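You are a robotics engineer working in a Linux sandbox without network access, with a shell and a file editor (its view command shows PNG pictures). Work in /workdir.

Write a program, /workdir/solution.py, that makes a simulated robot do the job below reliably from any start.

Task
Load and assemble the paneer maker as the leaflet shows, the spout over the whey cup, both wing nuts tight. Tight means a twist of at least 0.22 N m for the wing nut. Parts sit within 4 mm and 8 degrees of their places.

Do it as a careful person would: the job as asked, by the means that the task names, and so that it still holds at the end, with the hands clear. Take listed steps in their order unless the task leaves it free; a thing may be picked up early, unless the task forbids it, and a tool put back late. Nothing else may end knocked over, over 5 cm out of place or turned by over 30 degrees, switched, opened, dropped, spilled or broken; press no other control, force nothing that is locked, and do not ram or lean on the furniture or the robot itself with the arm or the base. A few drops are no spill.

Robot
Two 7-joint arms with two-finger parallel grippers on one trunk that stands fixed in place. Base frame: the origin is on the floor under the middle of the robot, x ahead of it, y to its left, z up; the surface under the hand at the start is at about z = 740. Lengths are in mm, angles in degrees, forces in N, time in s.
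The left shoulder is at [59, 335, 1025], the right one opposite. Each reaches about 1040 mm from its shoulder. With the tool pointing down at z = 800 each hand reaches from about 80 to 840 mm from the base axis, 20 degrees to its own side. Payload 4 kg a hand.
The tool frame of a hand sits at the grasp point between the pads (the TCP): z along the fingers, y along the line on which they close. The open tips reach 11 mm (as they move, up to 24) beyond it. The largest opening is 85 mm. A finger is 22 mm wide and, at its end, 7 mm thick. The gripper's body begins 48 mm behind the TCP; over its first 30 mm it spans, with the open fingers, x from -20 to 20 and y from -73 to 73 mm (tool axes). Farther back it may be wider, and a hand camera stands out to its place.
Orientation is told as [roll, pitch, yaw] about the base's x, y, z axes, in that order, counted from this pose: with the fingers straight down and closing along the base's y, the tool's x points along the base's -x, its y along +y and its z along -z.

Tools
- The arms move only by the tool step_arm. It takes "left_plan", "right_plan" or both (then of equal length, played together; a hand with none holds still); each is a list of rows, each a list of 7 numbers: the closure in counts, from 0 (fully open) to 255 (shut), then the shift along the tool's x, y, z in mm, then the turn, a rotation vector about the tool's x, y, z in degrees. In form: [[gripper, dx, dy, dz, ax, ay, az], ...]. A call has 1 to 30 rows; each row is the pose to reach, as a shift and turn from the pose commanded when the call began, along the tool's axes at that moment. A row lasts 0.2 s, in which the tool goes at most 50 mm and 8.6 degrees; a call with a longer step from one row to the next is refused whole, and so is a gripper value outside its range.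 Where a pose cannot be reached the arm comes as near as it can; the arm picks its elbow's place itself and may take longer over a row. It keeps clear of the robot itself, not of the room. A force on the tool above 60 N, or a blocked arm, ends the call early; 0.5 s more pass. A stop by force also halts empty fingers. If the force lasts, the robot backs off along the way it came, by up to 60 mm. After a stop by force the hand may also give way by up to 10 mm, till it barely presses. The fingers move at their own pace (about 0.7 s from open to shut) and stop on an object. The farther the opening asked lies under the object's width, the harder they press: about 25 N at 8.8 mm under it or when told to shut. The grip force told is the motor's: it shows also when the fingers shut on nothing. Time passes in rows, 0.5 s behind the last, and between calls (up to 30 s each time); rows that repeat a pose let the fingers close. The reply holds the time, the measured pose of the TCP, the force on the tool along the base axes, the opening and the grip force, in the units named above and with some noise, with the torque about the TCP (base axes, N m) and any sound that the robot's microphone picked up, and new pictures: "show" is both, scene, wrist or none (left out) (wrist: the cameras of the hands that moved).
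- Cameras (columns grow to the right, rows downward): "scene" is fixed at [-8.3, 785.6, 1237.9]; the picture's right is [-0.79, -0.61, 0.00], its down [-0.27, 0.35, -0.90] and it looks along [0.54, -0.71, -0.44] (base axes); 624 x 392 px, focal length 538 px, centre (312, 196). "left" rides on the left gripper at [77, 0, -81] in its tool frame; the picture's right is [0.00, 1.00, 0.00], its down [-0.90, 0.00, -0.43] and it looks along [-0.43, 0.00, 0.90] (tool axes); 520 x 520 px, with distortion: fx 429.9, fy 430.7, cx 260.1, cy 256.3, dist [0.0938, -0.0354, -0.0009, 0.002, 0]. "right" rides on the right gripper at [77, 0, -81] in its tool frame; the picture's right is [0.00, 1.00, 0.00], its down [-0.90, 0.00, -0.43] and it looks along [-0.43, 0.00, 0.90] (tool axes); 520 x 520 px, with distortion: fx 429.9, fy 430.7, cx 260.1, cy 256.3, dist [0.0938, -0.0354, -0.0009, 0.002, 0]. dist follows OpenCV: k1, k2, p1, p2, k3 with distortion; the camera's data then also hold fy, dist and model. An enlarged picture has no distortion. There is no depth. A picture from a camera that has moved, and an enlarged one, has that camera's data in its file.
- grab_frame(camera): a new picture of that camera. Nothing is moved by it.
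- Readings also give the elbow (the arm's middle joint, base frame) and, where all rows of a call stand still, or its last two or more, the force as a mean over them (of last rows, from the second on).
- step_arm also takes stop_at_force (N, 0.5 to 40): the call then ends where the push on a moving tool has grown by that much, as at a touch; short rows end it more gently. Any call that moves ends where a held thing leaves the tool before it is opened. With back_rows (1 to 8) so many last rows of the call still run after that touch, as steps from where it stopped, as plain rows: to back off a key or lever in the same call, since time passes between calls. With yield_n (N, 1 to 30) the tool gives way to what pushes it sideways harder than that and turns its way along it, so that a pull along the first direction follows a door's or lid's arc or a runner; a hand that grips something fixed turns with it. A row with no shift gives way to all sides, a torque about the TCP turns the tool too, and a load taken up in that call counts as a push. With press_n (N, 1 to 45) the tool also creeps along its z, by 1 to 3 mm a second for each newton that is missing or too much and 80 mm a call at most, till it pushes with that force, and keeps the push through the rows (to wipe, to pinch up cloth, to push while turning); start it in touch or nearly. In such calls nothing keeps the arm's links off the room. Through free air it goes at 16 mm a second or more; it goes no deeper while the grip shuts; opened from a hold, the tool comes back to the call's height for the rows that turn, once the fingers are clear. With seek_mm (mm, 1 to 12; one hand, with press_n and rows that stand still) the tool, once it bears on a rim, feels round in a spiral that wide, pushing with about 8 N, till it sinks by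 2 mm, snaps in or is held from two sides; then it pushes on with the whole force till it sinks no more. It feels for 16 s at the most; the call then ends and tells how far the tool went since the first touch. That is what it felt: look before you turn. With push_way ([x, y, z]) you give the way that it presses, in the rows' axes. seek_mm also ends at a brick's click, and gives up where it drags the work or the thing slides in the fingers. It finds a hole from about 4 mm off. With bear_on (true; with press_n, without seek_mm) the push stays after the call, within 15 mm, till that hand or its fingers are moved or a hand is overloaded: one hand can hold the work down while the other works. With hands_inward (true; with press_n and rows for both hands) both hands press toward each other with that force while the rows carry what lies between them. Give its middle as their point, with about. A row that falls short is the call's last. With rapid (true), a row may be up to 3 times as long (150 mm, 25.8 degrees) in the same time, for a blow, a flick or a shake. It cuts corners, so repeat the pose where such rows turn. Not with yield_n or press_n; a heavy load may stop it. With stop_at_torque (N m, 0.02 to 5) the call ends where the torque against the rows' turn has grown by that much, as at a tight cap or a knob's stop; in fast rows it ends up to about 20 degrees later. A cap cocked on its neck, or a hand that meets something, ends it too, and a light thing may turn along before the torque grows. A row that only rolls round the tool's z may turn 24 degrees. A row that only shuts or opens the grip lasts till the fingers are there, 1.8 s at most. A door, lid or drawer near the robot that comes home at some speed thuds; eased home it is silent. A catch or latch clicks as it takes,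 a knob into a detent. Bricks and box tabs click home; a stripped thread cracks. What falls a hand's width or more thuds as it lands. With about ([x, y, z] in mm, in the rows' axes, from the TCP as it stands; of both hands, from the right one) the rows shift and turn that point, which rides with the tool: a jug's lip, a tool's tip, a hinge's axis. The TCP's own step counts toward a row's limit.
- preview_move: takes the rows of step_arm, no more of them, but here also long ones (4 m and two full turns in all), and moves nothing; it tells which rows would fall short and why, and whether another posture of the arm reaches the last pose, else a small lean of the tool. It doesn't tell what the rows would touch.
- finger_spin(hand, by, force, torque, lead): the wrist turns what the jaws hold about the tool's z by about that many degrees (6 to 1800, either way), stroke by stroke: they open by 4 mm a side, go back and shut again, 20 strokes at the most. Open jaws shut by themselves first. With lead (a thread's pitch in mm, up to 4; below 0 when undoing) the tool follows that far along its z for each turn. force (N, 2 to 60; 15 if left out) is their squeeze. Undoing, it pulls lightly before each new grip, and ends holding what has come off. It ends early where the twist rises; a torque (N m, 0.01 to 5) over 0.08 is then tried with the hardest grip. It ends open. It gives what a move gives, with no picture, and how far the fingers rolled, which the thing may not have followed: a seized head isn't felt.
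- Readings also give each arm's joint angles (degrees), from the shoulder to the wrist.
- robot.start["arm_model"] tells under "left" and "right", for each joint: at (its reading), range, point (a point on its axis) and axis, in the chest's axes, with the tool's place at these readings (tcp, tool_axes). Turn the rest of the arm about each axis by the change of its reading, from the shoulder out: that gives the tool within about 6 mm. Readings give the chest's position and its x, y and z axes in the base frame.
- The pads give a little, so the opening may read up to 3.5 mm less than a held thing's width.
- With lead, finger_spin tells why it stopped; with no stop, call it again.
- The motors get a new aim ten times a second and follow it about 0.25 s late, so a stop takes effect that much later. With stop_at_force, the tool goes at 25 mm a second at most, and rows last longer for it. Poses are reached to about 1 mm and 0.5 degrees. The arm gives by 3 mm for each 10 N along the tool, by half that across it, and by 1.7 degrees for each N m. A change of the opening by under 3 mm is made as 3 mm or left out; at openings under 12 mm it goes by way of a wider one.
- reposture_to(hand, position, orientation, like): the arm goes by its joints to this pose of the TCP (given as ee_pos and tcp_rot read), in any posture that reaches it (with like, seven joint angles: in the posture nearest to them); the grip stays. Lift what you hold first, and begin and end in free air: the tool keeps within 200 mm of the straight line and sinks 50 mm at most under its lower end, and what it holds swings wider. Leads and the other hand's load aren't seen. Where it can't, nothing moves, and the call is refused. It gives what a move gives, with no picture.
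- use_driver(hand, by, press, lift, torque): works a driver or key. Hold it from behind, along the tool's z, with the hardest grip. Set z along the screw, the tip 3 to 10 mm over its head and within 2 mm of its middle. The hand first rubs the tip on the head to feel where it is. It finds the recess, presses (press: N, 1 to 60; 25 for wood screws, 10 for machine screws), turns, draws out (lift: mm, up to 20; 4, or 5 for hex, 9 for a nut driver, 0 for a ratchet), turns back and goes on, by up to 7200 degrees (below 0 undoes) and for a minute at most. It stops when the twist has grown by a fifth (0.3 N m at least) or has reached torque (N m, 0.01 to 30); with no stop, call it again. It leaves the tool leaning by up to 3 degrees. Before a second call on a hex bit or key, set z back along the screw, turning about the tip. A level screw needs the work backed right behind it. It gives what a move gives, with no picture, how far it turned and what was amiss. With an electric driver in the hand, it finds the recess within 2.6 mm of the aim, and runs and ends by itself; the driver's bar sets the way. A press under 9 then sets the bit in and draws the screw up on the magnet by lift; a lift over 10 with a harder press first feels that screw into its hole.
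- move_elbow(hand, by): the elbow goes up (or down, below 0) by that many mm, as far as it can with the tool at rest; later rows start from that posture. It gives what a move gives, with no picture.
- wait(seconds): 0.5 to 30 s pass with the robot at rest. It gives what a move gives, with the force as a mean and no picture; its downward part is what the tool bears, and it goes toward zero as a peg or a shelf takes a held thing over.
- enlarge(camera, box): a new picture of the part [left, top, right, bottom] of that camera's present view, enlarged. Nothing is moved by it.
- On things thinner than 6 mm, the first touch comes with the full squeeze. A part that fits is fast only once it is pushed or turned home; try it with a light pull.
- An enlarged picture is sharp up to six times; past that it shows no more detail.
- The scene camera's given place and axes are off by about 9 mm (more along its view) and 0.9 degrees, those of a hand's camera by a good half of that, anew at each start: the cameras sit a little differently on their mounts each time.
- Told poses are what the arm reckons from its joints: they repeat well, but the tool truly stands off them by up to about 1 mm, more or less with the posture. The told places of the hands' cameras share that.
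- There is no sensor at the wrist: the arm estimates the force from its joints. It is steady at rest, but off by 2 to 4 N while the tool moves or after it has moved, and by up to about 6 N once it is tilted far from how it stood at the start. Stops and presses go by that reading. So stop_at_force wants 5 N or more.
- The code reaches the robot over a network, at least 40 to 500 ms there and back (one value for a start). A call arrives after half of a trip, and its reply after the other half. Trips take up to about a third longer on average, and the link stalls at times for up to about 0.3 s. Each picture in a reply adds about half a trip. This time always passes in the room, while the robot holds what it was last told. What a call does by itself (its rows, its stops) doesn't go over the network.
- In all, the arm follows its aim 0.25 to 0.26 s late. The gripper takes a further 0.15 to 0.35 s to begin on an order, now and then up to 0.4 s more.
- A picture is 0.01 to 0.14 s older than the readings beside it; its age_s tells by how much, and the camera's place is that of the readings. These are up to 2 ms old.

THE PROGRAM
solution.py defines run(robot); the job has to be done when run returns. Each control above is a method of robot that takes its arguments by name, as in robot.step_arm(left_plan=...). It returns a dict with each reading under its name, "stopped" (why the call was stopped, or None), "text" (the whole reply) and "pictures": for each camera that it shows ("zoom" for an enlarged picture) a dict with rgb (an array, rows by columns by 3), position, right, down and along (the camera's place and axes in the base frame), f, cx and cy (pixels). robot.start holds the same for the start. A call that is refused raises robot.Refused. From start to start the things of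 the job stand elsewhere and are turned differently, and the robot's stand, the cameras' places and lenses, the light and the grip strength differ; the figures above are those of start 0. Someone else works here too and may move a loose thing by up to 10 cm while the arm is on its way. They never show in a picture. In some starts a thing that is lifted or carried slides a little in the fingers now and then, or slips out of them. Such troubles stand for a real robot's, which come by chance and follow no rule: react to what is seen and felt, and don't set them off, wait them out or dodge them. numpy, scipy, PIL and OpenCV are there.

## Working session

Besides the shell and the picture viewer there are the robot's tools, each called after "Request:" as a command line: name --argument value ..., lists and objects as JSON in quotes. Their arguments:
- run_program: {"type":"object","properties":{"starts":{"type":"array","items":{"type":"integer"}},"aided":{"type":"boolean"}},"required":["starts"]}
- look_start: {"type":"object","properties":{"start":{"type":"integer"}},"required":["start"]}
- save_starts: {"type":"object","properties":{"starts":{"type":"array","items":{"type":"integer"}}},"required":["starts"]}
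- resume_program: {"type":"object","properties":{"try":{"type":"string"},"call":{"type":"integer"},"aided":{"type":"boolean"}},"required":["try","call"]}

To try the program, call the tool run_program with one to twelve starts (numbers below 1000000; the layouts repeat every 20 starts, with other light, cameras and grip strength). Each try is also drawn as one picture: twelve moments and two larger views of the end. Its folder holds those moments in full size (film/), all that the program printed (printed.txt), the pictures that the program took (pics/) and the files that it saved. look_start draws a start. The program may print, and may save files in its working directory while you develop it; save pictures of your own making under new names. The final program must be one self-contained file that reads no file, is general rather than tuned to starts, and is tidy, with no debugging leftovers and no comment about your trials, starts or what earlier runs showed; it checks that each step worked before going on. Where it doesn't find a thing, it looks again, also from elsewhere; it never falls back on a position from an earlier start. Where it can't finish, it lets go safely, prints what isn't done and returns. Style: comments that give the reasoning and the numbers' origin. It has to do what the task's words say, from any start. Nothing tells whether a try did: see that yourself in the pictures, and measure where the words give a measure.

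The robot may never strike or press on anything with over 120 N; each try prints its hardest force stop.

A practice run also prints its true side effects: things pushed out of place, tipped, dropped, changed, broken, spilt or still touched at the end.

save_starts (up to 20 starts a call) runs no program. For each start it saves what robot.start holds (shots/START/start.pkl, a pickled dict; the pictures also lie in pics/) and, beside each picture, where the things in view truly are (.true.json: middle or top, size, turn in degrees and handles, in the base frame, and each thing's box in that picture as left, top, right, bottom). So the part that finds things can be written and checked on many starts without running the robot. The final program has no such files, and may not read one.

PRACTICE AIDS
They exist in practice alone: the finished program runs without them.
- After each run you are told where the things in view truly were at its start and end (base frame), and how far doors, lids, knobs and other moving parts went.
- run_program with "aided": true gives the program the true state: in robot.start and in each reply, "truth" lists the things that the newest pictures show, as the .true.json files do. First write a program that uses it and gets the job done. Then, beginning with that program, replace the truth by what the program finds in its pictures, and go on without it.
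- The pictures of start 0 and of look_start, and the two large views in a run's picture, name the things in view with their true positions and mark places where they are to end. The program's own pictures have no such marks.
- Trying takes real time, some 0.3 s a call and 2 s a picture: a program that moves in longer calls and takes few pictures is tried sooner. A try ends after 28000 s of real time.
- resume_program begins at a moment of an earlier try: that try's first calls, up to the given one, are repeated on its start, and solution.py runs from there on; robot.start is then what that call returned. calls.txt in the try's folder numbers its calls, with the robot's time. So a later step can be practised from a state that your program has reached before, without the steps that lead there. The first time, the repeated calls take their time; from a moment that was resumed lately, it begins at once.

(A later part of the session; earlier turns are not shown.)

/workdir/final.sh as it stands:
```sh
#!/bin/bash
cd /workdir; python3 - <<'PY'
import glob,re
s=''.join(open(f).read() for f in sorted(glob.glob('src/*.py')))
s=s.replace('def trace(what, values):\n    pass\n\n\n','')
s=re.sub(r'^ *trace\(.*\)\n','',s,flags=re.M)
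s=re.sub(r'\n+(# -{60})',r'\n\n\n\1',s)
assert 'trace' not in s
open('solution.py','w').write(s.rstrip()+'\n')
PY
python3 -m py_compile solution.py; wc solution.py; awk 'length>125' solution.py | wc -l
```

Request:
run_program --starts '[400,406,407,412,413,414]'

```text
start 400: the program ran to its end; ended at 475 s after 188 calls; force stops 0; side effects: none; picture: runs/071_start400/film.png
truly, at the start (base frame, mm): paneer maker base middle [468.0, 32.0, 846.0], turned 169.0 degrees; drip dish middle [606.0, 411.0, 759.0], turned -40.0 degrees; whey cup middle [344.0, -166.0, 762.0], turned 71.0 degrees; drain disc middle [378.0, 370.0, 754.0], turned 103.0 degrees; cake of curd middle [474.0, 343.0, 758.0], turned -72.0 degrees; drain disc middle [474.0, 450.0, 754.0], turned -84.0 degrees; cake of curd middle [369.0, 217.0, 758.0], turned 9.0 degrees; cheese hoop middle [561.0, 238.0, 781.0], turned 23.0 degrees; follower middle [451.0, 232.0, 768.0], turned 13.0 degrees; press bar middle [580.0, -236.0, 757.0], turned -76.0 degrees; spring seat middle [319.0, -354.0, 750.0], turned 89.0 degrees; press spring middle [399.0, -175.0, 765.0], turned 130.0 degrees; thick washer middle [477.0, -172.0, 752.0], turned 149.0 degrees; spring seat middle [464.0, -231.0, 754.0], turned -19.0 degrees; press spring middle [512.0, -289.0, 765.0], turned 164.0 degrees; thick washer middle [510.0, -348.0, 752.0], turned -173.0 degrees
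truly, at the end (base frame, mm): paneer maker base middle [468.0, 32.0, 846.0], turned 169.0 degrees; drip dish middle [467.0, 18.0, 798.0], turned 170.0 degrees; whey cup middle [479.0, 89.0, 774.0], turned -52.0 degrees; drain disc middle [378.0, 370.0, 754.0], turned 103.0 degrees; cake of curd middle [474.0, 343.0, 758.0], turned -72.0 degrees; drain disc middle [474.0, 450.0, 754.0], turned -84.0 degrees; cake of curd middle [369.0, 217.0, 758.0], turned 9.0 degrees; cheese hoop middle [561.0, 238.0, 781.0], turned 23.0 degrees; follower middle [451.0, 232.0, 768.0], turned 13.0 degrees; press bar middle [580.0, -236.0, 757.0], turned -76.0 degrees; spring seat middle [319.0, -354.0, 750.0], turned 89.0 degrees; press spring middle [399.0, -175.0, 765.0], turned 130.0 degrees; thick washer middle [477.0, -172.0, 752.0], turned 149.0 degrees; press spring middle [512.0, -289.0, 765.0], turned 164.0 degrees; thick washer middle [510.0, -348.0, 752.0], turned -173.0 degrees; wing nut middle [332.0, -301.0, 758.0], turned -135.0 degrees
2 retries; The paneer maker is loaded and assembled, and both wing nuts are tight.

start 406: the program ran to its end; ended at 402 s after 173 calls; force stops 0; side effects: none; picture: runs/071_start406/film.png
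truly, at the start (base frame, mm): paneer maker base middle [693.0, -137.0, 846.0], turned 16.0 degrees; drip dish middle [740.0, 309.0, 758.0], turned -171.0 degrees; whey cup middle [697.0, -496.0, 762.0], turned -88.0 degrees; drain disc middle [824.0, 165.0, 750.0], turned -165.0 degrees; cake of curd middle [637.0, 311.0, 755.0], turned 80.0 degrees; drain disc middle [563.0, 165.0, 754.0], turned -85.0 degrees; cake of curd middle [669.0, 63.0, 758.0], turned -3.0 degrees; cheese hoop middle [812.0, 58.0, 777.0], turned -109.0 degrees; follower middle [516.0, 64.0, 764.0], turned 164.0 degrees; press bar middle [790.0, -470.0, 757.0], turned 89.0 degrees; spring seat middle [724.0, -351.0, 754.0], turned 82.0 degrees; press spring middle [651.0, -449.0, 765.0], turned 64.0 degrees; thick washer middle [657.0, -362.0, 752.0], turned -178.0 degrees; spring seat middle [714.0, -411.0, 754.0], turned 12.0 degrees; press spring middle [508.0, -434.0, 748.0], turned -82.0 degrees; thick washer middle [576.0, -334.0, 752.0], turned -4.0 degrees
truly, at the end (base frame, mm): paneer maker base middle [693.0, -137.0, 846.0], turned 16.0 degrees; drip dish middle [689.0, -122.0, 798.0], turned 17.0 degrees; whey cup middle [708.0, -192.0, 774.0], turned -100.0 degrees; drain disc middle [824.0, 165.0, 750.0], turned -165.0 degrees; cake of curd middle [637.0, 311.0, 755.0], turned 80.0 degrees; drain disc middle [563.0, 165.0, 754.0], turned -85.0 degrees; cake of curd middle [669.0, 63.0, 758.0], turned -3.0 degrees; cheese hoop middle [812.0, 58.0, 777.0], turned -109.0 degrees; follower middle [516.0, 64.0, 764.0], turned 164.0 degrees; press bar middle [790.0, -470.0, 757.0], turned 89.0 degrees; spring seat middle [724.0, -351.0, 754.0], turned 82.0 degrees; press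 spring middle [651.0, -449.0, 765.0], turned 64.0 degrees; thick washer middle [657.0, -362.0, 752.0], turned -178.0 degrees; spring seat middle [714.0, -411.0, 754.0], turned 12.0 degrees; press spring middle [508.0, -434.0, 748.0], turned -82.0 degrees; wing nut middle [546.0, -378.0, 758.0], turned 131.0 degrees
1 retries; The paneer maker is loaded and assembled, and both wing nuts are tight.

start 407: the program ran to its end; ended at 392 s after 170 calls; force stops 0; side effects: none; picture: runs/071_start407/film.png
truly, at the start (base frame, mm): paneer maker base middle [654.0, 107.0, 846.0], turned 89.0 degrees; drip dish middle [604.0, 503.0, 758.0], turned 16.0 degrees; whey cup middle [642.0, -259.0, 762.0], turned 5.0 degrees; drain disc middle [476.0, 493.0, 751.0], turned 14.0 degrees; cake of curd middle [478.0, 393.0, 755.0], turned -108.0 degrees; drain disc middle [497.0, 265.0, 754.0], turned 135.0 degrees; cake of curd middle [611.0, 395.0, 758.0], turned -88.0 degrees; cheese hoop middle [744.0, 329.0, 781.0], turned -36.0 degrees; follower middle [613.0, 285.0, 768.0], turned 90.0 degrees; press bar middle [730.0, -163.0, 757.0], turned -71.0 degrees; spring seat middle [487.0, -121.0, 754.0], turned 40.0 degrees; press spring middle [488.0, -282.0, 765.0], turned 120.0 degrees; thick washer middle [760.0, -296.0, 751.0], turned 44.0 degrees; spring seat middle [650.0, -195.0, 754.0], turned -153.0 degrees; press spring middle [609.0, -190.0, 765.0], turned -97.0 degrees; thick washer middle [462.0, -208.0, 742.0], turned -9.0 degrees
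truly, at the end (base frame, mm): paneer maker base middle [654.0, 107.0, 846.0], turned 89.0 degrees; drip dish middle [639.0, 107.0, 798.0], turned 90.0 degrees; whey cup middle [711.0, 106.0, 774.0], turned -54.0 degrees; drain disc middle [476.0, 493.0, 751.0], turned 14.0 degrees; cake of curd middle [478.0, 393.0, 755.0], turned -108.0 degrees; drain disc middle [497.0, 265.0, 754.0], turned 134.0 degrees; cake of curd middle [611.0, 395.0, 758.0], turned -88.0 degrees; cheese hoop middle [744.0, 329.0, 781.0], turned -36.0 degrees; follower middle [613.0, 285.0, 768.0], turned 90.0 degrees; press bar middle [730.0, -163.0, 757.0], turned -71.0 degrees; spring seat middle [487.0, -121.0, 754.0], turned 40.0 degrees; press spring middle [488.0, -282.0, 765.0], turned 120.0 degrees; press spring middle [609.0, -190.0, 765.0], turned -97.0 degrees; thick washer middle [462.0, -208.0, 742.0], turned -9.0 degrees; wing nut middle [582.0, -300.0, 758.0], turned 5.0 degrees; wing nut middle [593.0, -125.0, 758.0], turned 113.0 degrees
1 retries; The paneer maker is loaded and assembled, and both wing nuts are tight.

start 412: the program ran to its end; ended at 298 s after 134 calls; force stops 0; side effects: none; picture: runs/071_start412/film.png
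truly, at the start (base frame, mm): paneer maker base middle [687.0, -13.0, 846.0], turned -87.0 degrees; drip dish middle [815.0, 376.0, 758.0], turned -142.0 degrees; whey cup middle [729.0, -380.0, 762.0], turned 9.0 degrees; drain disc middle [567.0, 397.0, 754.0], turned 92.0 degrees; cake of curd middle [679.0, 352.0, 758.0], turned -99.0 degrees; drain disc middle [550.0, 256.0, 754.0], turned 53.0 degrees; cake of curd middle [670.0, 153.0, 758.0], turned -124.0 degrees; cheese hoop middle [691.0, 234.0, 781.0], turned 167.0 degrees; follower middle [528.0, 147.0, 763.0], turned 148.0 degrees; press bar middle [784.0, -240.0, 757.0], turned 69.0 degrees; spring seat middle [514.0, -401.0, 744.0], turned -43.0 degrees; press spring middle [642.0, -303.0, 765.0], turned -74.0 degrees; thick washer middle [664.0, -221.0, 752.0], turned 55.0 degrees; spring seat middle [518.0, -256.0, 750.0], turned -71.0 degrees; press spring middle [622.0, -266.0, 765.0], turned -58.0 degrees; thick washer middle [604.0, -219.0, 752.0], turned 66.0 degrees
truly, at the end (base frame, mm): paneer maker base middle [687.0, -13.0, 846.0], turned -87.0 degrees; drip dish middle [700.0, -12.0, 798.0], turned -86.0 degrees; whey cup middle [628.0, -16.0, 774.0], turned 40.0 degrees; drain disc middle [567.0, 397.0, 754.0], turned 92.0 degrees; cake of curd middle [679.0, 352.0, 758.0], turned -99.0 degrees; drain disc middle [550.0, 256.0, 754.0], turned 53.0 degrees; cake of curd middle [670.0, 153.0, 758.0], turned -124.0 degrees; cheese hoop middle [691.0, 234.0, 781.0], turned 167.0 degrees; follower middle [528.0, 147.0, 763.0], turned 148.0 degrees; press bar middle [784.0, -240.0, 757.0], turned 69.0 degrees; spring seat middle [514.0, -401.0, 744.0], turned -43.0 degrees; press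 spring middle [642.0, -303.0, 765.0], turned -74.0 degrees; thick washer middle [664.0, -221.0, 752.0], turned 55.0 degrees; spring seat middle [518.0, -256.0, 750.0], turned -70.0 degrees; press spring middle [622.0, -266.0, 765.0], turned -58.0 degrees; thick washer middle [604.0, -219.0, 752.0], turned 66.0 degrees
0 retries; The paneer maker is loaded and assembled, and both wing nuts are tight.

start 413: the program ran to its end; ended at 391 s after 167 calls; force stops 0; side effects: none; picture: runs/071_start413/film.png
truly, at the start (base frame, mm): paneer maker base middle [541.0, -29.0, 846.0], turned 69.0 degrees; drip dish middle [597.0, 368.0, 758.0], turned -59.0 degrees; whey cup middle [557.0, -380.0, 762.0], turned -90.0 degrees; drain disc middle [435.0, 366.0, 752.0], turned -2.0 degrees; cake of curd middle [577.0, 255.0, 758.0], turned -91.0 degrees; drain disc middle [430.0, 292.0, 752.0], turned -168.0 degrees; cake of curd middle [556.0, 164.0, 758.0], turned 153.0 degrees; cheese hoop middle [664.0, 209.0, 781.0], turned -161.0 degrees; follower middle [415.0, 209.0, 764.0], turned 110.0 degrees; press bar middle [686.0, -360.0, 757.0], turned 85.0 degrees; spring seat middle [409.0, -243.0, 744.0], turned -100.0 degrees; press spring middle [505.0, -222.0, 765.0], turned -144.0 degrees; thick washer middle [508.0, -339.0, 752.0], turned 125.0 degrees; spring seat middle [444.0, -384.0, 754.0], turned -21.0 degrees; press spring middle [523.0, -293.0, 765.0], turned -44.0 degrees; thick washer middle [611.0, -395.0, 752.0], turned -40.0 degrees
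truly, at the end (base frame, mm): paneer maker base middle [541.0, -29.0, 846.0], turned 69.0 degrees; drip dish middle [527.0, -24.0, 798.0], turned 69.0 degrees; whey cup middle [595.0, -50.0, 774.0], turned -56.0 degrees; drain disc middle [435.0, 366.0, 752.0], turned -2.0 degrees; cake of curd middle [577.0, 255.0, 758.0], turned -91.0 degrees; drain disc middle [430.0, 292.0, 752.0], turned -168.0 degrees; cake of curd middle [556.0, 164.0, 758.0], turned 153.0 degrees; cheese hoop middle [664.0, 209.0, 781.0], turned -161.0 degrees; follower middle [415.0, 209.0, 764.0], turned 110.0 degrees; press bar middle [686.0, -360.0, 757.0], turned 85.0 degrees; spring seat middle [409.0, -243.0, 744.0], turned -100.0 degrees; press spring middle [505.0, -222.0, 765.0], turned -144.0 degrees; thick washer middle [508.0, -339.0, 752.0], turned 125.0 degrees; spring seat middle [444.0, -384.0, 754.0], turned -21.0 degrees; press spring middle [523.0, -293.0, 765.0], turned -44.0 degrees; thick washer middle [611.0, -395.0, 752.0], turned -40.0 degrees
1 retries; The paneer maker is loaded and assembled, and both wing nuts are tight.

start 414: the program ran to its end; ended at 375 s after 168 calls; force stops 0; side effects: none; picture: runs/071_start414/film.png
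truly, at the start (base frame, mm): paneer maker base middle [577.0, 16.0, 846.0], turned 149.0 degrees; drip dish middle [703.0, 452.0, 755.0], turned 149.0 degrees; whey cup middle [413.0, -170.0, 758.0], turned 108.0 degrees; drain disc middle [571.0, 212.0, 754.0], turned -56.0 degrees; cake of curd middle [537.0, 424.0, 758.0], turned 33.0 degrees; drain disc middle [469.0, 346.0, 754.0], turned -101.0 degrees; cake of curd middle [547.0, 331.0, 758.0], turned -101.0 degrees; cheese hoop middle [684.0, 272.0, 781.0], turned 110.0 degrees; follower middle [458.0, 229.0, 768.0], turned -106.0 degrees; press bar middle [662.0, -260.0, 757.0], turned -90.0 degrees; spring seat middle [520.0, -166.0, 754.0], turned 149.0 degrees; press spring middle [412.0, -291.0, 755.0], turned -131.0 degrees; thick washer middle [413.0, -235.0, 742.0], turned 34.0 degrees; spring seat middle [545.0, -232.0, 754.0], turned -23.0 degrees; press spring middle [615.0, -194.0, 765.0], turned -86.0 degrees; thick washer middle [713.0, -180.0, 749.0], turned 93.0 degrees
truly, at the end (base frame, mm): paneer maker base middle [577.0, 16.0, 846.0], turned 149.0 degrees; drip dish middle [571.0, 4.0, 798.0], turned 149.0 degrees; whey cup middle [607.0, 66.0, 774.0], turned 140.0 degrees; drain disc middle [571.0, 212.0, 754.0], turned -56.0 degrees; cake of curd middle [537.0, 424.0, 758.0], turned 33.0 degrees; drain disc middle [469.0, 346.0, 754.0], turned -101.0 degrees; cake of curd middle [547.0, 331.0, 758.0], turned -101.0 degrees; cheese hoop middle [684.0, 272.0, 781.0], turned 110.0 degrees; follower middle [458.0, 229.0, 768.0], turned -106.0 degrees; press bar middle [662.0, -260.0, 757.0], turned -90.0 degrees; spring seat middle [520.0, -166.0, 754.0], turned 149.0 degrees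; press spring middle [412.0, -291.0, 755.0], turned -131.0 degrees; thick washer middle [413.0, -235.0, 742.0], turned 34.0 degrees; spring seat middle [545.0, -232.0, 754.0], turned -23.0 degrees; press spring middle [615.0, -194.0, 765.0], turned -86.0 degrees; wing nut middle [580.0, -355.0, 758.0], turned -2.0 degrees
1 retries; The paneer maker is loaded and assembled, and both wing nuts are tight.
```

```bash
cd /workdir && grep -H "Trying again\|TURN" runs/071_*/out.txt | cut -c1-120; grep -A14 "===== 1" runs/071_start412/out.txt | cut -c1-170; ./final.sh; cp solution.py tmp/solution_072.py; rm -rf tmp/src_072; cp -r src tmp/src_072; python -m pyflakes solution.py 2>&1 | head; grep -n -i "trace\|trial\|start [0-9]\|debug\|truth\|open(" solution.py
```

```text
runs/071_start400/out.txt:TURN -78.9
runs/071_start400/out.txt:Trying again: the drip dish is not in the fingers.
runs/071_start400/out.txt:Trying again: the drip dish does not sit right.
runs/071_start400/out.txt:TURN 0.7
runs/071_start406/out.txt:TURN 138.1
runs/071_start406/out.txt:Trying again: the drip dish does not sit right.
runs/071_start406/out.txt:TURN 0.6
runs/071_start407/out.txt:TURN 99.3
runs/071_start407/out.txt:Trying again: the drip dish does not sit right.
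runs/071_start407/out.txt:TURN 0.5
runs/071_start412/out.txt:TURN -68.3
runs/071_start412/out.txt:TURN 1.3
runs/071_start413/out.txt:TURN 133.0
runs/071_start413/out.txt:Trying again: the drip dish does not sit right.
runs/071_start413/out.txt:TURN -0.2
runs/071_start414/out.txt:TURN 132.6
runs/071_start414/out.txt:Trying again: the drip dish does not sit right.
runs/071_start414/out.txt:TURN -0.2
[102 t235 c35] step ===== 1 drip dish
[107 t244 c35] base left s=0.58 [687.25 -12.57 740.  ] moved [0.21 0.07 0.01] -0.07
[107 t244 c35] mark s=0.61 moved [0.07 0.11 0.08] at [  0.05 -58.08  20.1 ]
[107 t244 c35] mark s=0.49 moved [ 0.18  0.16 -0.19] at [ 0.15 24.52 49.39]
[111 t251 c37] examine drip dish s=0.60 [815.  376.2 758. ] tilt 0 moved [ 0.04  0.45 -0.26] gap 0.2
[111 t251 c39] plan left cost 2.4 direct  H [ -3.59 -43.8   29.05] lean 20 tilts 20 20 sweep 6.0
[114 t260 c40] pregrasp s=0.69 [ 0.16 -0.11  0.01] q [-22.  71. -42.  39.  21.  71.  69.]
[116 t265 c40] grip left 0.0 w 4.8 g 21.2 miss [0.06 0.43 1.48] F [-2.2 -0.6  3.9]
[117 t267 c40] inward (array([779., 356., 821.]), None, array([ 0. , -0.5, -0.3]))
[120 t274 c40] hold drip dish s=0.43 d [0.14 0.13 1.59] r [-0.46  2.28  0.33]
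[120 t274 c40] goal s= 0.25 d(tool) [0.7  1.16 0.06] q [ 28.  55. -16.  61.  27.  49. -37.]
[122 t275 c40] hold drip dish s=0.42 d [0.01 0.03 0.  ] r [-0.01  0.13 -0.03]
[122 t275 c40] goal s= 0.35 d(tool) [-0.34  0.27 -0.13] q [ 28.  56. -16.  57.  26.  54. -36.]
[124 t280 c40] lower (0, 0) left 0.0 of 8.5 miss [-0.08  0.37  0.38] F [ 0.3 -0.8 -0.1] 
[133 t291 c40] base left s=0.54 [687.13 -12.42 739.99] moved [-0.15 -0.12 -0.01] 0.02
  2330  15354 122240 solution.py
0
python3.13: No module named pyflakes
```

Request:
run_program --starts '[422,423,424,425,427,428,429,431,432,435,438,439]'

```text
start 422: the program ran to its end; ended at 1732 s after 819 calls; force stops 0; side effects: none; picture: runs/072_start422/film.png
truly, at the start (base frame, mm): paneer maker base middle [491.0, -82.0, 846.0], turned 2.0 degrees; drip dish middle [622.0, 322.0, 758.0], turned -65.0 degrees; whey cup middle [507.0, -430.0, 762.0], turned -90.0 degrees; drain disc middle [397.0, 340.0, 754.0], turned -130.0 degrees; cake of curd middle [500.0, 229.0, 758.0], turned -174.0 degrees; drain disc middle [427.0, 207.0, 754.0], turned 77.0 degrees; cake of curd middle [675.0, 137.0, 754.0], turned -8.0 degrees; cheese hoop middle [587.0, 125.0, 781.0], turned -4.0 degrees; follower middle [489.0, 124.0, 768.0], turned 151.0 degrees; press bar middle [612.0, -360.0, 757.0], turned -90.0 degrees; spring seat middle [392.0, -453.0, 754.0], turned 161.0 degrees; press spring middle [449.0, -445.0, 765.0], turned -125.0 degrees; thick washer middle [394.0, -311.0, 752.0], turned 164.0 degrees; spring seat middle [437.0, -320.0, 754.0], turned -90.0 degrees; press spring middle [524.0, -368.0, 765.0], turned -169.0 degrees; thick washer middle [542.0, -330.0, 752.0], turned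 -90.0 degrees
truly, at the end (base frame, mm): paneer maker base middle [491.0, -82.0, 846.0], turned 2.0 degrees; drip dish middle [492.0, -68.0, 798.0], turned 2.0 degrees; whey cup middle [493.0, -140.0, 774.0], turned 8.0 degrees; cake of curd middle [491.0, -57.0, 834.0], turned 150.0 degrees; drain disc middle [491.0, -57.0, 798.0], turned 34.0 degrees; cake of curd middle [491.0, -57.0, 810.0], turned -51.0 degrees; cheese hoop middle [492.0, -56.0, 825.0], turned -25.0 degrees; follower middle [492.0, -56.0, 860.0], turned 130.0 degrees; press bar middle [491.0, -56.0, 886.0], turned 1.0 degrees; spring seat middle [411.0, -59.0, 897.0], turned -152.0 degrees; press spring middle [411.0, -59.0, 916.0], turned -74.0 degrees; thick washer middle [411.0, -60.0, 933.0], turned -147.0 degrees; spring seat middle [571.0, -55.0, 897.0], turned -61.0 degrees; thick washer middle [570.0, -55.0, 933.0], turned -61.0 degrees; wing nut middle [570.0, -55.0, 946.0], turned 27.0 degrees; wing nut middle [410.0, -59.0, 946.0], turned -172.0 degrees
The paneer maker is loaded and assembled, and both wing nuts are tight.

start 423: the program ran to its end; ended at 1575 s after 859 calls; force stops 0; side effects: none; picture: runs/072_start423/film.png
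truly, at the start (base frame, mm): paneer maker base middle [562.0, -78.0, 846.0], turned -75.0 degrees; drip dish middle [698.0, 312.0, 758.0], turned -9.0 degrees; whey cup middle [553.0, -334.0, 762.0], turned 123.0 degrees; drain disc middle [479.0, 109.0, 753.0], turned -138.0 degrees; cake of curd middle [556.0, 335.0, 758.0], turned 175.0 degrees; drain disc middle [486.0, 202.0, 754.0], turned -45.0 degrees; cake of curd middle [462.0, 337.0, 754.0], turned -29.0 degrees; cheese hoop middle [731.0, 141.0, 781.0], turned -9.0 degrees; follower middle [567.0, 129.0, 768.0], turned 90.0 degrees; press bar middle [712.0, -360.0, 757.0], turned -90.0 degrees; spring seat middle [555.0, -276.0, 754.0], turned 162.0 degrees; press spring middle [468.0, -374.0, 755.0], turned 5.0 degrees; thick washer middle [631.0, -305.0, 752.0], turned 29.0 degrees; spring seat middle [762.0, -412.0, 751.0], turned 150.0 degrees; press spring middle [460.0, -440.0, 755.0], turned 101.0 degrees; thick washer middle [658.0, -379.0, 752.0], turned 159.0 degrees
truly, at the end (base frame, mm): paneer maker base middle [563.0, -78.0, 846.0], turned -75.0 degrees; drip dish middle [576.0, -74.0, 798.0], turned -75.0 degrees; whey cup middle [506.0, -92.0, 774.0], turned 147.0 degrees; drain disc middle [587.0, -71.0, 822.0], turned 136.0 degrees; cake of curd middle [587.0, -71.0, 810.0], turned 146.0 degrees; drain disc middle [588.0, -71.0, 798.0], turned -4.0 degrees; cake of curd middle [587.0, -71.0, 834.0], turned -148.0 degrees; cheese hoop middle [587.0, -70.0, 825.0], turned -29.0 degrees; follower middle [587.0, -70.0, 860.0], turned 75.0 degrees; press bar middle [586.0, -71.0, 886.0], turned 105.0 degrees; spring seat middle [607.0, -148.0, 897.0], turned -180.0 degrees;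 press spring middle [566.0, 5.0, 916.0], turned 101.0 degrees; thick washer middle [607.0, -148.0, 933.0], turned 36.0 degrees; spring seat middle [566.0, 6.0, 897.0], turned -110.0 degrees; press spring middle [606.0, -148.0, 916.0], turned 133.0 degrees; thick washer middle [567.0, 6.0, 933.0], turned -168.0 degrees
Trying again: the drain disc is not in the fingers.
Trying again: the spring seat is not where it seemed to be.
The paneer maker is loaded and assembled, and both wing nuts are tight.

start 424: the program ran to its end; ended at 1689 s after 927 calls; force stops 0; side effects: none; picture: runs/072_start424/film.png
truly, at the start (base frame, mm): paneer maker base middle [645.0, 73.0, 846.0], turned -1.0 degrees; drip dish middle [815.0, 496.0, 758.0], turned -8.0 degrees; whey cup middle [638.0, -278.0, 762.0], turned -171.0 degrees; drain disc middle [773.0, 246.0, 751.0], turned -45.0 degrees; cake of curd middle [669.0, 465.0, 758.0], turned -90.0 degrees; drain disc middle [557.0, 375.0, 754.0], turned -94.0 degrees; cake of curd middle [533.0, 247.0, 754.0], turned 24.0 degrees; cheese hoop middle [756.0, 379.0, 781.0], turned -113.0 degrees; follower middle [591.0, 486.0, 768.0], turned -142.0 degrees; press bar middle [798.0, -241.0, 757.0], turned 86.0 degrees; spring seat middle [724.0, -266.0, 754.0], turned -55.0 degrees; press spring middle [567.0, -125.0, 765.0], turned -90.0 degrees; thick washer middle [567.0, -248.0, 752.0], turned -132.0 degrees; spring seat middle [701.0, -173.0, 754.0], turned 167.0 degrees; press spring middle [539.0, -162.0, 765.0], turned 102.0 degrees; thick washer middle [701.0, -120.0, 752.0], turned 91.0 degrees
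truly, at the end (base frame, mm): paneer maker base middle [645.0, 73.0, 846.0], turned -1.0 degrees; drip dish middle [645.0, 87.0, 798.0], turned -1.0 degrees; whey cup middle [644.0, 15.0, 774.0], turned -115.0 degrees; drain disc middle [646.0, 98.0, 822.0], turned -20.0 degrees; cake of curd middle [645.0, 98.0, 810.0], turned -162.0 degrees; drain disc middle [646.0, 97.0, 798.0], turned -49.0 degrees; cake of curd middle [647.0, 98.0, 834.0], turned 37.0 degrees; cheese hoop middle [646.0, 98.0, 825.0], turned -151.0 degrees; follower middle [646.0, 98.0, 860.0], turned 176.0 degrees; press bar middle [645.0, 98.0, 886.0], turned -1.0 degrees; spring seat middle [565.0, 100.0, 897.0], turned -70.0 degrees; press spring middle [565.0, 100.0, 916.0], turned 164.0 degrees; thick washer middle [565.0, 100.0, 933.0], turned 169.0 degrees; spring seat middle [725.0, 97.0, 897.0], turned 143.0 degrees; press spring middle [725.0, 97.0, 916.0], turned 179.0 degrees; thick washer middle [725.0, 97.0, 933.0], turned 107.0 degrees
Trying again: the whey cup is not in the fingers.
Trying again: the wing nut is not in the fingers.
The paneer maker is loaded and assembled, and both wing nuts are tight.

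start 425: the program ran to its end; ended at 1522 s after 827 calls; force stops 0; side effects: none; picture: runs/072_start425/film.png
truly, at the start (base frame, mm): paneer maker base middle [525.0, -13.0, 846.0], turned -82.0 degrees; drip dish middle [663.0, 349.0, 757.0], turned -84.0 degrees; whey cup middle [489.0, -401.0, 762.0], turned 140.0 degrees; drain disc middle [674.0, 247.0, 750.0], turned 151.0 degrees; cake of curd middle [420.0, 389.0, 758.0], turned -33.0 degrees; drain disc middle [545.0, 412.0, 750.0], turned 128.0 degrees; cake of curd middle [497.0, 268.0, 758.0], turned -90.0 degrees; cheese hoop middle [592.0, 184.0, 781.0], turned 93.0 degrees; follower middle [360.0, 169.0, 764.0], turned 79.0 degrees; press bar middle [612.0, -254.0, 757.0], turned -76.0 degrees; spring seat middle [661.0, -384.0, 751.0], turned -138.0 degrees; press spring middle [457.0, -350.0, 765.0], turned -4.0 degrees; thick washer middle [474.0, -242.0, 752.0], turned 111.0 degrees; spring seat middle [577.0, -399.0, 754.0], turned -38.0 degrees; press spring middle [544.0, -290.0, 765.0], turned 141.0 degrees; thick washer middle [517.0, -226.0, 752.0], turned -13.0 degrees
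truly, at the end (base frame, mm): paneer maker base middle [525.0, -13.0, 846.0], turned -82.0 degrees; drip dish middle [539.0, -12.0, 798.0], turned -81.0 degrees; whey cup middle [467.0, -21.0, 774.0], turned 165.0 degrees; drain disc middle [550.0, -9.0, 822.0], turned 109.0 degrees; cake of curd middle [550.0, -10.0, 810.0], turned -102.0 degrees; cheese hoop middle [549.0, -9.0, 825.0], turned 74.0 degrees; follower middle [550.0, -9.0, 860.0], turned 24.0 degrees; press bar middle [551.0, -9.0, 886.0], turned 98.0 degrees; spring seat middle [539.0, 70.0, 897.0], turned -70.0 degrees; press spring middle [562.0, -88.0, 916.0], turned 23.0 degrees; thick washer middle [561.0, -88.0, 933.0], turned 121.0 degrees; spring seat middle [561.0, -88.0, 897.0], turned -9.0 degrees; press spring middle [539.0, 70.0, 916.0], turned -140.0 degrees; thick washer middle [539.0, 70.0, 933.0], turned 15.0 degrees; wing nut middle [561.0, -89.0, 946.0], turned -177.0 degrees; wing nut middle [539.0, 70.0, 946.0], turned -170.0 degrees
The paneer maker is loaded and assembled, and both wing nuts are tight.

start 427: the program ran to its end; ended at 1781 s after 934 calls; force stops 0; side effects: none; picture: runs/072_start427/film.png
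truly, at the start (base frame, mm): paneer maker base middle [654.0, 107.0, 846.0], turned 89.0 degrees; drip dish middle [604.0, 503.0, 758.0], turned 16.0 degrees; whey cup middle [642.0, -259.0, 762.0], turned 5.0 degrees; drain disc middle [476.0, 493.0, 751.0], turned 14.0 degrees; cake of curd middle [478.0, 393.0, 755.0], turned -108.0 degrees; drain disc middle [497.0, 265.0, 754.0], turned 135.0 degrees; cake of curd middle [611.0, 395.0, 758.0], turned -88.0 degrees; cheese hoop middle [744.0, 329.0, 781.0], turned -36.0 degrees; follower middle [613.0, 285.0, 768.0], turned 90.0 degrees; press bar middle [730.0, -163.0, 757.0], turned -71.0 degrees; spring seat middle [487.0, -121.0, 754.0], turned 40.0 degrees; press spring middle [488.0, -282.0, 765.0], turned 120.0 degrees; thick washer middle [760.0, -296.0, 751.0], turned 44.0 degrees; spring seat middle [650.0, -195.0, 754.0], turned -153.0 degrees; press spring middle [609.0, -190.0, 765.0], turned -97.0 degrees; thick washer middle [462.0, -208.0, 742.0], turned -9.0 degrees
truly, at the end (base frame, mm): paneer maker base middle [653.0, 106.0, 846.0], turned 89.0 degrees; drip dish middle [640.0, 108.0, 798.0], turned 90.0 degrees; whey cup middle [711.0, 106.0, 774.0], turned -29.0 degrees; cake of curd middle [630.0, 106.0, 834.0], turned -172.0 degrees; drain disc middle [630.0, 106.0, 822.0], turned 153.0 degrees; cake of curd middle [629.0, 107.0, 810.0], turned -123.0 degrees; cheese hoop middle [629.0, 107.0, 825.0], turned -73.0 degrees; follower middle [629.0, 107.0, 860.0], turned 67.0 degrees; press bar middle [629.0, 108.0, 886.0], turned 89.0 degrees; spring seat middle [627.0, 26.0, 897.0], turned -85.0 degrees; press spring middle [629.0, 186.0, 916.0], turned -124.0 degrees; thick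 washer middle [628.0, 28.0, 933.0], turned 121.0 degrees; spring seat middle [629.0, 187.0, 897.0], turned 110.0 degrees; press spring middle [628.0, 27.0, 916.0], turned 150.0 degrees; thick washer middle [630.0, 187.0, 933.0], turned -24.0 degrees; wing nut middle [627.0, 27.0, 946.0], turned 167.0 degrees
Trying again: the whey cup is no longer where it was.
Trying again: the whey cup is not where it seemed to be.
Trying again: the spring seat does not sit right.
The paneer maker is loaded and assembled, and both wing nuts are tight.

start 428: the program ran to its end; ended at 1564 s after 864 calls; force stops 0; side effects: none; picture: runs/072_start428/film.png
truly, at the start (base frame, mm): paneer maker base middle [427.0, -3.0, 846.0], turned -11.0 degrees; drip dish middle [609.0, 386.0, 758.0], turned -92.0 degrees; whey cup middle [457.0, -330.0, 762.0], turned -90.0 degrees; drain disc middle [334.0, 264.0, 754.0], turned -177.0 degrees; cake of curd middle [373.0, 458.0, 758.0], turned 83.0 degrees; drain disc middle [336.0, 350.0, 753.0], turned -141.0 degrees; cake of curd middle [580.0, 297.0, 758.0], turned 89.0 degrees; cheese hoop middle [456.0, 457.0, 781.0], turned -16.0 degrees; follower middle [411.0, 217.0, 768.0], turned 50.0 degrees; press bar middle [519.0, -355.0, 757.0], turned -92.0 degrees; spring seat middle [454.0, -187.0, 754.0], turned -1.0 degrees; press spring middle [331.0, -183.0, 765.0], turned 159.0 degrees; thick washer middle [598.0, -186.0, 752.0], turned 116.0 degrees; spring seat middle [520.0, -180.0, 754.0], turned -150.0 degrees; press spring middle [623.0, -312.0, 748.0], turned -95.0 degrees; thick washer middle [394.0, -208.0, 752.0], turned -24.0 degrees
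truly, at the end (base frame, mm): paneer maker base middle [427.0, -3.0, 846.0], turned -11.0 degrees; drip dish middle [431.0, 11.0, 798.0], turned -10.0 degrees; whey cup middle [416.0, -59.0, 774.0], turned -17.0 degrees; drain disc middle [433.0, 22.0, 798.0], turned -129.0 degrees; cake of curd middle [432.0, 22.0, 834.0], turned 45.0 degrees; drain disc middle [432.0, 21.0, 822.0], turned -97.0 degrees; cake of curd middle [433.0, 21.0, 810.0], turned 21.0 degrees; cheese hoop middle [433.0, 22.0, 825.0], turned -72.0 degrees; follower middle [434.0, 21.0, 860.0], turned 30.0 degrees; press bar middle [432.0, 21.0, 886.0], turned -11.0 degrees; spring seat middle [353.0, 37.0, 897.0], turned -58.0 degrees; press spring middle [510.0, 7.0, 916.0], turned -127.0 degrees; thick washer middle [354.0, 38.0, 933.0], turned 167.0 degrees; spring seat middle [511.0, 7.0, 897.0], turned -127.0 degrees; press spring middle [353.0, 38.0, 916.0], turned 111.0 degrees; thick washer middle [510.0, 6.0, 933.0], turned 46.0 degrees
Trying again: the jaws closed to 30 mm, which is not the wing nut.
The paneer maker is loaded and assembled, and both wing nuts are tight.

start 429: the program ran to its end; ended at 1657 s after 796 calls; force stops 0; side effects: none; picture: runs/072_start429/film.png
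truly, at the start (base frame, mm): paneer maker base middle [526.0, -88.0, 846.0], turned -177.0 degrees; drip dish middle [666.0, 347.0, 757.0], turned -150.0 degrees; whey cup middle [499.0, -389.0, 762.0], turned -177.0 degrees; drain disc middle [518.0, 105.0, 754.0], turned 139.0 degrees; cake of curd middle [497.0, 300.0, 758.0], turned -90.0 degrees; drain disc middle [417.0, 218.0, 754.0], turned -90.0 degrees; cake of curd middle [567.0, 226.0, 758.0], turned 79.0 degrees; cheese hoop middle [632.0, 118.0, 781.0], turned -118.0 degrees; follower middle [401.0, 105.0, 768.0], turned 170.0 degrees; press bar middle [614.0, -360.0, 757.0], turned -90.0 degrees; spring seat middle [475.0, -323.0, 754.0], turned -147.0 degrees; press spring middle [523.0, -267.0, 765.0], turned 116.0 degrees; thick washer middle [380.0, -341.0, 752.0], turned -180.0 degrees; spring seat middle [566.0, -372.0, 754.0], turned 10.0 degrees; press spring middle [366.0, -419.0, 755.0], turned 121.0 degrees; thick washer middle [520.0, -328.0, 752.0], turned -13.0 degrees
truly, at the end (base frame, mm): paneer maker base middle [526.0, -88.0, 846.0], turned -177.0 degrees; drip dish middle [527.0, -102.0, 798.0], turned -177.0 degrees; whey cup middle [522.0, -30.0, 774.0], turned -120.0 degrees; drain disc middle [528.0, -112.0, 822.0], turned 125.0 degrees; cake of curd middle [529.0, -113.0, 810.0], turned -147.0 degrees; drain disc middle [528.0, -112.0, 798.0], turned -132.0 degrees; cake of curd middle [528.0, -112.0, 834.0], turned 38.0 degrees; cheese hoop middle [529.0, -113.0, 825.0], turned -136.0 degrees; follower middle [529.0, -113.0, 860.0], turned 165.0 degrees; press bar middle [527.0, -113.0, 886.0], turned 3.0 degrees; spring seat middle [447.0, -117.0, 897.0], turned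 -120.0 degrees; press spring middle [607.0, -108.0, 916.0], turned 140.0 degrees; thick washer middle [607.0, -109.0, 933.0], turned 114.0 degrees; spring seat middle [607.0, -108.0, 897.0], turned 40.0 degrees; press spring middle [447.0, -118.0, 916.0], turned 159.0 degrees; thick washer middle [447.0, -117.0, 933.0], turned 1.0 degrees
The paneer maker is loaded and assembled, and both wing nuts are tight.

start 431: the program ran to its end; ended at 1805 s after 876 calls; force stops 0; side effects: none; picture: runs/072_start431/film.png
truly, at the start (base frame, mm): paneer maker base middle [552.0, 2.0, 846.0], turned 156.0 degrees; drip dish middle [671.0, 330.0, 756.0], turned -153.0 degrees; whey cup middle [515.0, -341.0, 762.0], turned 8.0 degrees; drain disc middle [508.0, 376.0, 754.0], turned -154.0 degrees; cake of curd middle [372.0, 258.0, 757.0], turned -101.0 degrees; drain disc middle [369.0, 154.0, 753.0], turned -11.0 degrees; cake of curd middle [497.0, 275.0, 758.0], turned -92.0 degrees; cheese hoop middle [601.0, 187.0, 781.0], turned -106.0 degrees; follower middle [455.0, 195.0, 768.0], turned -92.0 degrees; press bar middle [612.0, -310.0, 757.0], turned -90.0 degrees; spring seat middle [480.0, -266.0, 754.0], turned 68.0 degrees; press spring middle [386.0, -400.0, 765.0], turned -86.0 degrees; thick washer middle [425.0, -262.0, 752.0], turned -178.0 degrees; spring seat middle [656.0, -380.0, 754.0], turned 9.0 degrees; press spring middle [362.0, -296.0, 755.0], turned 19.0 degrees; thick washer middle [506.0, -225.0, 752.0], turned 91.0 degrees
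truly, at the end (base frame, mm): paneer maker base middle [553.0, 3.0, 846.0], turned 155.0 degrees; drip dish middle [547.0, -10.0, 798.0], turned 154.0 degrees; whey cup middle [577.0, 55.0, 774.0], turned 46.0 degrees; drain disc middle [542.0, -20.0, 798.0], turned 46.0 degrees; cake of curd middle [542.0, -19.0, 810.0], turned -21.0 degrees; drain disc middle [542.0, -19.0, 822.0], turned 133.0 degrees; cake of curd middle [542.0, -20.0, 834.0], turned -136.0 degrees; cheese hoop middle [542.0, -19.0, 825.0], turned -153.0 degrees; follower middle [542.0, -20.0, 860.0], turned -129.0 degrees; press bar middle [542.0, -20.0, 886.0], turned 155.0 degrees; spring seat middle [470.0, 15.0, 897.0], turned 107.0 degrees; press spring middle [614.0, -54.0, 916.0], turned -93.0 degrees; thick washer middle [615.0, -53.0, 933.0], turned 161.0 degrees; spring seat middle [615.0, -53.0, 897.0], turned 43.0 degrees; press spring middle [470.0, 15.0, 916.0], turned 2.0 degrees; thick washer middle [470.0, 15.0, 933.0], turned 108.0 degrees
Trying again: the cake of curd is no longer where it was.
Trying again: the cake of curd is not where it seemed to be.
Trying again: the wing nut is not in the fingers.
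The paneer maker is loaded and assembled, and both wing nuts are tight.

start 432: the program ran to its end; ended at 1851 s after 891 calls; force stops 0; side effects: none; picture: runs/072_start432/film.png
truly, at the start (base frame, mm): paneer maker base middle [687.0, -13.0, 846.0], turned -87.0 degrees; drip dish middle [815.0, 376.0, 758.0], turned -142.0 degrees; whey cup middle [729.0, -380.0, 762.0], turned 9.0 degrees; drain disc middle [567.0, 397.0, 754.0], turned 92.0 degrees; cake of curd middle [679.0, 352.0, 758.0], turned -99.0 degrees; drain disc middle [550.0, 256.0, 754.0], turned 53.0 degrees; cake of curd middle [670.0, 153.0, 758.0], turned -124.0 degrees; cheese hoop middle [691.0, 234.0, 781.0], turned 167.0 degrees; follower middle [528.0, 147.0, 763.0], turned 148.0 degrees; press bar middle [784.0, -240.0, 757.0], turned 69.0 degrees; spring seat middle [514.0, -401.0, 744.0], turned -43.0 degrees; press spring middle [642.0, -303.0, 765.0], turned -74.0 degrees; thick washer middle [664.0, -221.0, 752.0], turned 55.0 degrees; spring seat middle [518.0, -256.0, 750.0], turned -71.0 degrees; press spring middle [622.0, -266.0, 765.0], turned -58.0 degrees; thick washer middle [604.0, -219.0, 752.0], turned 66.0 degrees
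truly, at the end (base frame, mm): paneer maker base middle [687.0, -13.0, 846.0], turned -87.0 degrees; drip dish middle [701.0, -12.0, 798.0], turned -86.0 degrees; whey cup middle [629.0, -15.0, 774.0], turned 41.0 degrees; drain disc middle [712.0, -12.0, 822.0], turned 95.0 degrees; cake of curd middle [712.0, -12.0, 810.0], turned -121.0 degrees; drain disc middle [712.0, -12.0, 798.0], turned 83.0 degrees; cake of curd middle [712.0, -11.0, 834.0], turned -61.0 degrees; cheese hoop middle [712.0, -12.0, 825.0], turned 132.0 degrees; follower middle [713.0, -12.0, 860.0], turned 178.0 degrees; press bar middle [712.0, -11.0, 886.0], turned 93.0 degrees; spring seat middle [709.0, 68.0, 897.0], turned 136.0 degrees; press spring middle [709.0, 68.0, 916.0], turned 9.0 degrees; thick washer middle [709.0, 69.0, 933.0], turned 35.0 degrees; spring seat middle [716.0, -92.0, 897.0], turned 167.0 degrees; press spring middle [716.0, -91.0, 916.0], turned -19.0 degrees; wing nut middle [716.0, -91.0, 946.0], turned 157.0 degrees
Trying again: the jaws closed to 16 mm, which is not the spring seat.
Trying again: the jaws closed to 15 mm, which is not the spring seat.
Trying again: the jaws closed to 16 mm, which is not the spring seat.
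Trying again: the spring seat is not in the fingers.
The paneer maker is loaded and assembled, and both wing nuts are tight.

start 435: the program ran to its end; ended at 1712 s after 899 calls; force stops 0; side effects: none; picture: runs/072_start435/film.png
truly, at the start (base frame, mm): paneer maker base middle [597.0, 6.0, 846.0], turned -15.0 degrees; drip dish middle [707.0, 342.0, 758.0], turned -94.0 degrees; whey cup middle [589.0, -381.0, 762.0], turned 166.0 degrees; drain disc middle [469.0, 406.0, 754.0], turned -29.0 degrees; cake of curd middle [564.0, 410.0, 758.0], turned 126.0 degrees; drain disc middle [433.0, 209.0, 754.0], turned -31.0 degrees; cake of curd middle [545.0, 294.0, 758.0], turned -92.0 degrees; cheese hoop middle [666.0, 234.0, 781.0], turned -96.0 degrees; follower middle [538.0, 221.0, 768.0], turned 107.0 degrees; press bar middle [709.0, -389.0, 757.0], turned 127.0 degrees; spring seat middle [505.0, -233.0, 754.0], turned -38.0 degrees; press spring middle [549.0, -244.0, 765.0], turned 159.0 degrees; thick washer middle [617.0, -227.0, 752.0], turned 122.0 degrees; spring seat middle [540.0, -310.0, 754.0], turned 105.0 degrees; press spring middle [516.0, -364.0, 765.0], turned 72.0 degrees; thick washer middle [589.0, -274.0, 752.0], turned -88.0 degrees
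truly, at the end (base frame, mm): paneer maker base middle [596.0, 6.0, 846.0], turned -15.0 degrees; drip dish middle [599.0, 20.0, 798.0], turned -16.0 degrees; whey cup middle [581.0, -51.0, 774.0], turned -134.0 degrees; drain disc middle [603.0, 31.0, 822.0], turned -87.0 degrees; cake of curd middle [604.0, 31.0, 834.0], turned 72.0 degrees; drain disc middle [604.0, 31.0, 798.0], turned 32.0 degrees; cake of curd middle [604.0, 32.0, 810.0], turned -99.0 degrees; cheese hoop middle [605.0, 31.0, 825.0], turned -131.0 degrees; follower middle [605.0, 31.0, 860.0], turned 77.0 degrees; press bar middle [603.0, 31.0, 886.0], turned 165.0 degrees; spring seat middle [526.0, 52.0, 897.0], turned -7.0 degrees; press spring middle [526.0, 52.0, 916.0], turned -166.0 degrees; thick washer middle [525.0, 52.0, 933.0], turned 144.0 degrees; spring seat middle [680.0, 9.0, 897.0], turned -157.0 degrees; press spring middle [680.0, 9.0, 916.0], turned -180.0 degrees; thick washer middle [681.0, 9.0, 933.0], turned -19.0 degrees
Trying again: the follower is no longer where it was.
Trying again: the follower is not where it seemed to be.
The paneer maker is loaded and assembled, and both wing nuts are tight.

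start 438: the program ran to its end; ended at 1172 s after 804 calls; force stops 0; side effects: none; picture: runs/072_start438/film.png
truly, at the start (base frame, mm): paneer maker base middle [661.0, -63.0, 846.0], turned -1.0 degrees; drip dish middle [776.0, 313.0, 758.0], turned -164.0 degrees; whey cup middle [641.0, -433.0, 762.0], turned -92.0 degrees; drain disc middle [542.0, 229.0, 754.0], turned -112.0 degrees; cake of curd middle [643.0, 272.0, 758.0], turned -83.0 degrees; drain disc middle [520.0, 111.0, 750.0], turned 132.0 degrees; cake of curd middle [652.0, 191.0, 758.0], turned -83.0 degrees; cheese hoop middle [792.0, 147.0, 781.0], turned -52.0 degrees; follower middle [622.0, 105.0, 768.0], turned -83.0 degrees; press bar middle [799.0, -447.0, 756.0], turned 54.0 degrees; spring seat middle [801.0, -283.0, 752.0], turned 54.0 degrees; press spring middle [526.0, -442.0, 765.0], turned -172.0 degrees; thick washer middle [683.0, -279.0, 752.0], turned -92.0 degrees; spring seat middle [618.0, -293.0, 754.0], turned -123.0 degrees; press spring middle [525.0, -321.0, 765.0], turned -107.0 degrees; thick washer middle [677.0, -367.0, 752.0], turned -107.0 degrees
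truly, at the end (base frame, mm): paneer maker base middle [661.0, -63.0, 846.0], turned -1.0 degrees; drip dish middle [776.0, 313.0, 758.0], turned -164.0 degrees; whey cup middle [665.0, 48.0, 763.0], turned -171.0 degrees; drain disc middle [542.0, 229.0, 754.0], turned -112.0 degrees; cake of curd middle [643.0, 272.0, 758.0], turned -83.0 degrees; drain disc middle [520.0, 111.0, 750.0], turned 132.0 degrees; cake of curd middle [652.0, 191.0, 758.0], turned -83.0 degrees; cheese hoop middle [792.0, 147.0, 781.0], turned -52.0 degrees; follower middle [622.0, 105.0, 768.0], turned -83.0 degrees; press bar middle [798.0, -450.0, 756.0], turned 54.0 degrees; spring seat middle [802.0, -286.0, 752.0], turned 58.0 degrees; press spring middle [525.0, -443.0, 765.0], turned -172.0 degrees; spring seat middle [618.0, -294.0, 754.0], turned -124.0 degrees; press spring middle [525.0, -322.0, 765.0], turned -107.0 degrees; thick washer middle [677.0, -369.0, 752.0], turned -108.0 degrees; wing nut middle [537.0, -376.0, 758.0], turned 10.0 degrees
Trying again: the whey cup does not sit right.
Trying again: the whey cup is not where it seemed to be.
Trying again: the whey cup is not where it seemed to be.
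Trying again: the whey cup is not where it seemed to be.
Trying again: the whey cup is not where it seemed to be.
Trying again: no whey cup is to be seen.
Trying again: the whey cup is not where it seemed to be.
Trying again: the whey cup is not where it seemed to be.
Trying again: the jaws closed to 30 mm, which is not the whey cup.
Trying again: the whey cup is no longer where it was.
Trying again: the whey cup is not where it seemed to be.
Trying again: the whey cup is not where it seemed to be.
Trying again: the whey cup is not where it seemed to be.
Trying again: the whey cup is not where it seemed to be.
Trying again: no whey cup is to be seen.
Trying again: the whey cup is not where it seemed to be.
Trying again: the whey cup is no longer where it was.
Trying again: the whey cup is not where it seemed to be.
Trying again: the whey cup is not where it seemed to be.
Trying again: the whey cup is not where it seemed to be.
Stopped, as the whey cup could not be fitted. Not done: fitting a whey cup, fitting a drip dish, fitting a drain disc, fitting a cake of curd, fitting a drain disc, fitting a cake of curd, fitting a cheese hoop, fitting a follower, fitting a press bar, fitting a spring seat, fitting a spring seat, fitting a press spring, fitting a press spring, fitting a thick washer, fitting a thick washer, fitting a wing nut, fitting a wing nut, tightening a wing nut, tightening a wing nut.

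start 439: the program ran to its end; ended at 1560 s after 814 calls; force stops 0; side effects: none; picture: runs/072_start439/film.png
truly, at the start (base frame, mm): paneer maker base middle [538.0, -50.0, 846.0], turned 83.0 degrees; drip dish middle [608.0, 388.0, 758.0], turned -14.0 degrees; whey cup middle [505.0, -329.0, 762.0], turned -173.0 degrees; drain disc middle [411.0, 361.0, 754.0], turned 139.0 degrees; cake of curd middle [372.0, 134.0, 755.0], turned 31.0 degrees; drain disc middle [404.0, 280.0, 754.0], turned 9.0 degrees; cake of curd middle [659.0, 240.0, 756.0], turned 128.0 degrees; cheese hoop middle [599.0, 141.0, 778.0], turned 3.0 degrees; follower middle [502.0, 220.0, 768.0], turned 18.0 degrees; press bar middle [663.0, -397.0, 756.0], turned -106.0 degrees; spring seat middle [518.0, -388.0, 754.0], turned -161.0 degrees; press spring middle [542.0, -230.0, 765.0], turned -133.0 degrees; thick washer middle [561.0, -352.0, 752.0], turned -174.0 degrees; spring seat middle [363.0, -390.0, 744.0], turned -6.0 degrees; press spring middle [366.0, -218.0, 755.0], turned -159.0 degrees; thick washer middle [443.0, -287.0, 752.0], turned 154.0 degrees
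truly, at the end (base frame, mm): paneer maker base middle [538.0, -50.0, 846.0], turned 83.0 degrees; drip dish middle [525.0, -49.0, 798.0], turned 83.0 degrees; whey cup middle [596.0, -57.0, 774.0], turned -145.0 degrees; cake of curd middle [514.0, -47.0, 834.0], turned 26.0 degrees; drain disc middle [514.0, -48.0, 798.0], turned -7.0 degrees; cake of curd middle [514.0, -48.0, 810.0], turned 64.0 degrees; cheese hoop middle [514.0, -47.0, 825.0], turned -7.0 degrees; follower middle [515.0, -48.0, 860.0], turned -4.0 degrees; press bar middle [513.0, -47.0, 886.0], turned -97.0 degrees; spring seat middle [523.0, 32.0, 897.0], turned -118.0 degrees; press spring middle [504.0, -126.0, 916.0], turned -98.0 degrees; thick washer middle [504.0, -126.0, 933.0], turned -152.0 degrees; spring seat middle [504.0, -127.0, 897.0], turned 19.0 degrees; press spring middle [523.0, 32.0, 916.0], turned 136.0 degrees; wing nut middle [504.0, -127.0, 946.0], turned 83.0 degrees; wing nut middle [523.0, 32.0, 946.0], turned -155.0 degrees
Trying again: the wing nut is not where it seemed to be.
The paneer maker is loaded and assembled, and both wing nuts are tight.
```

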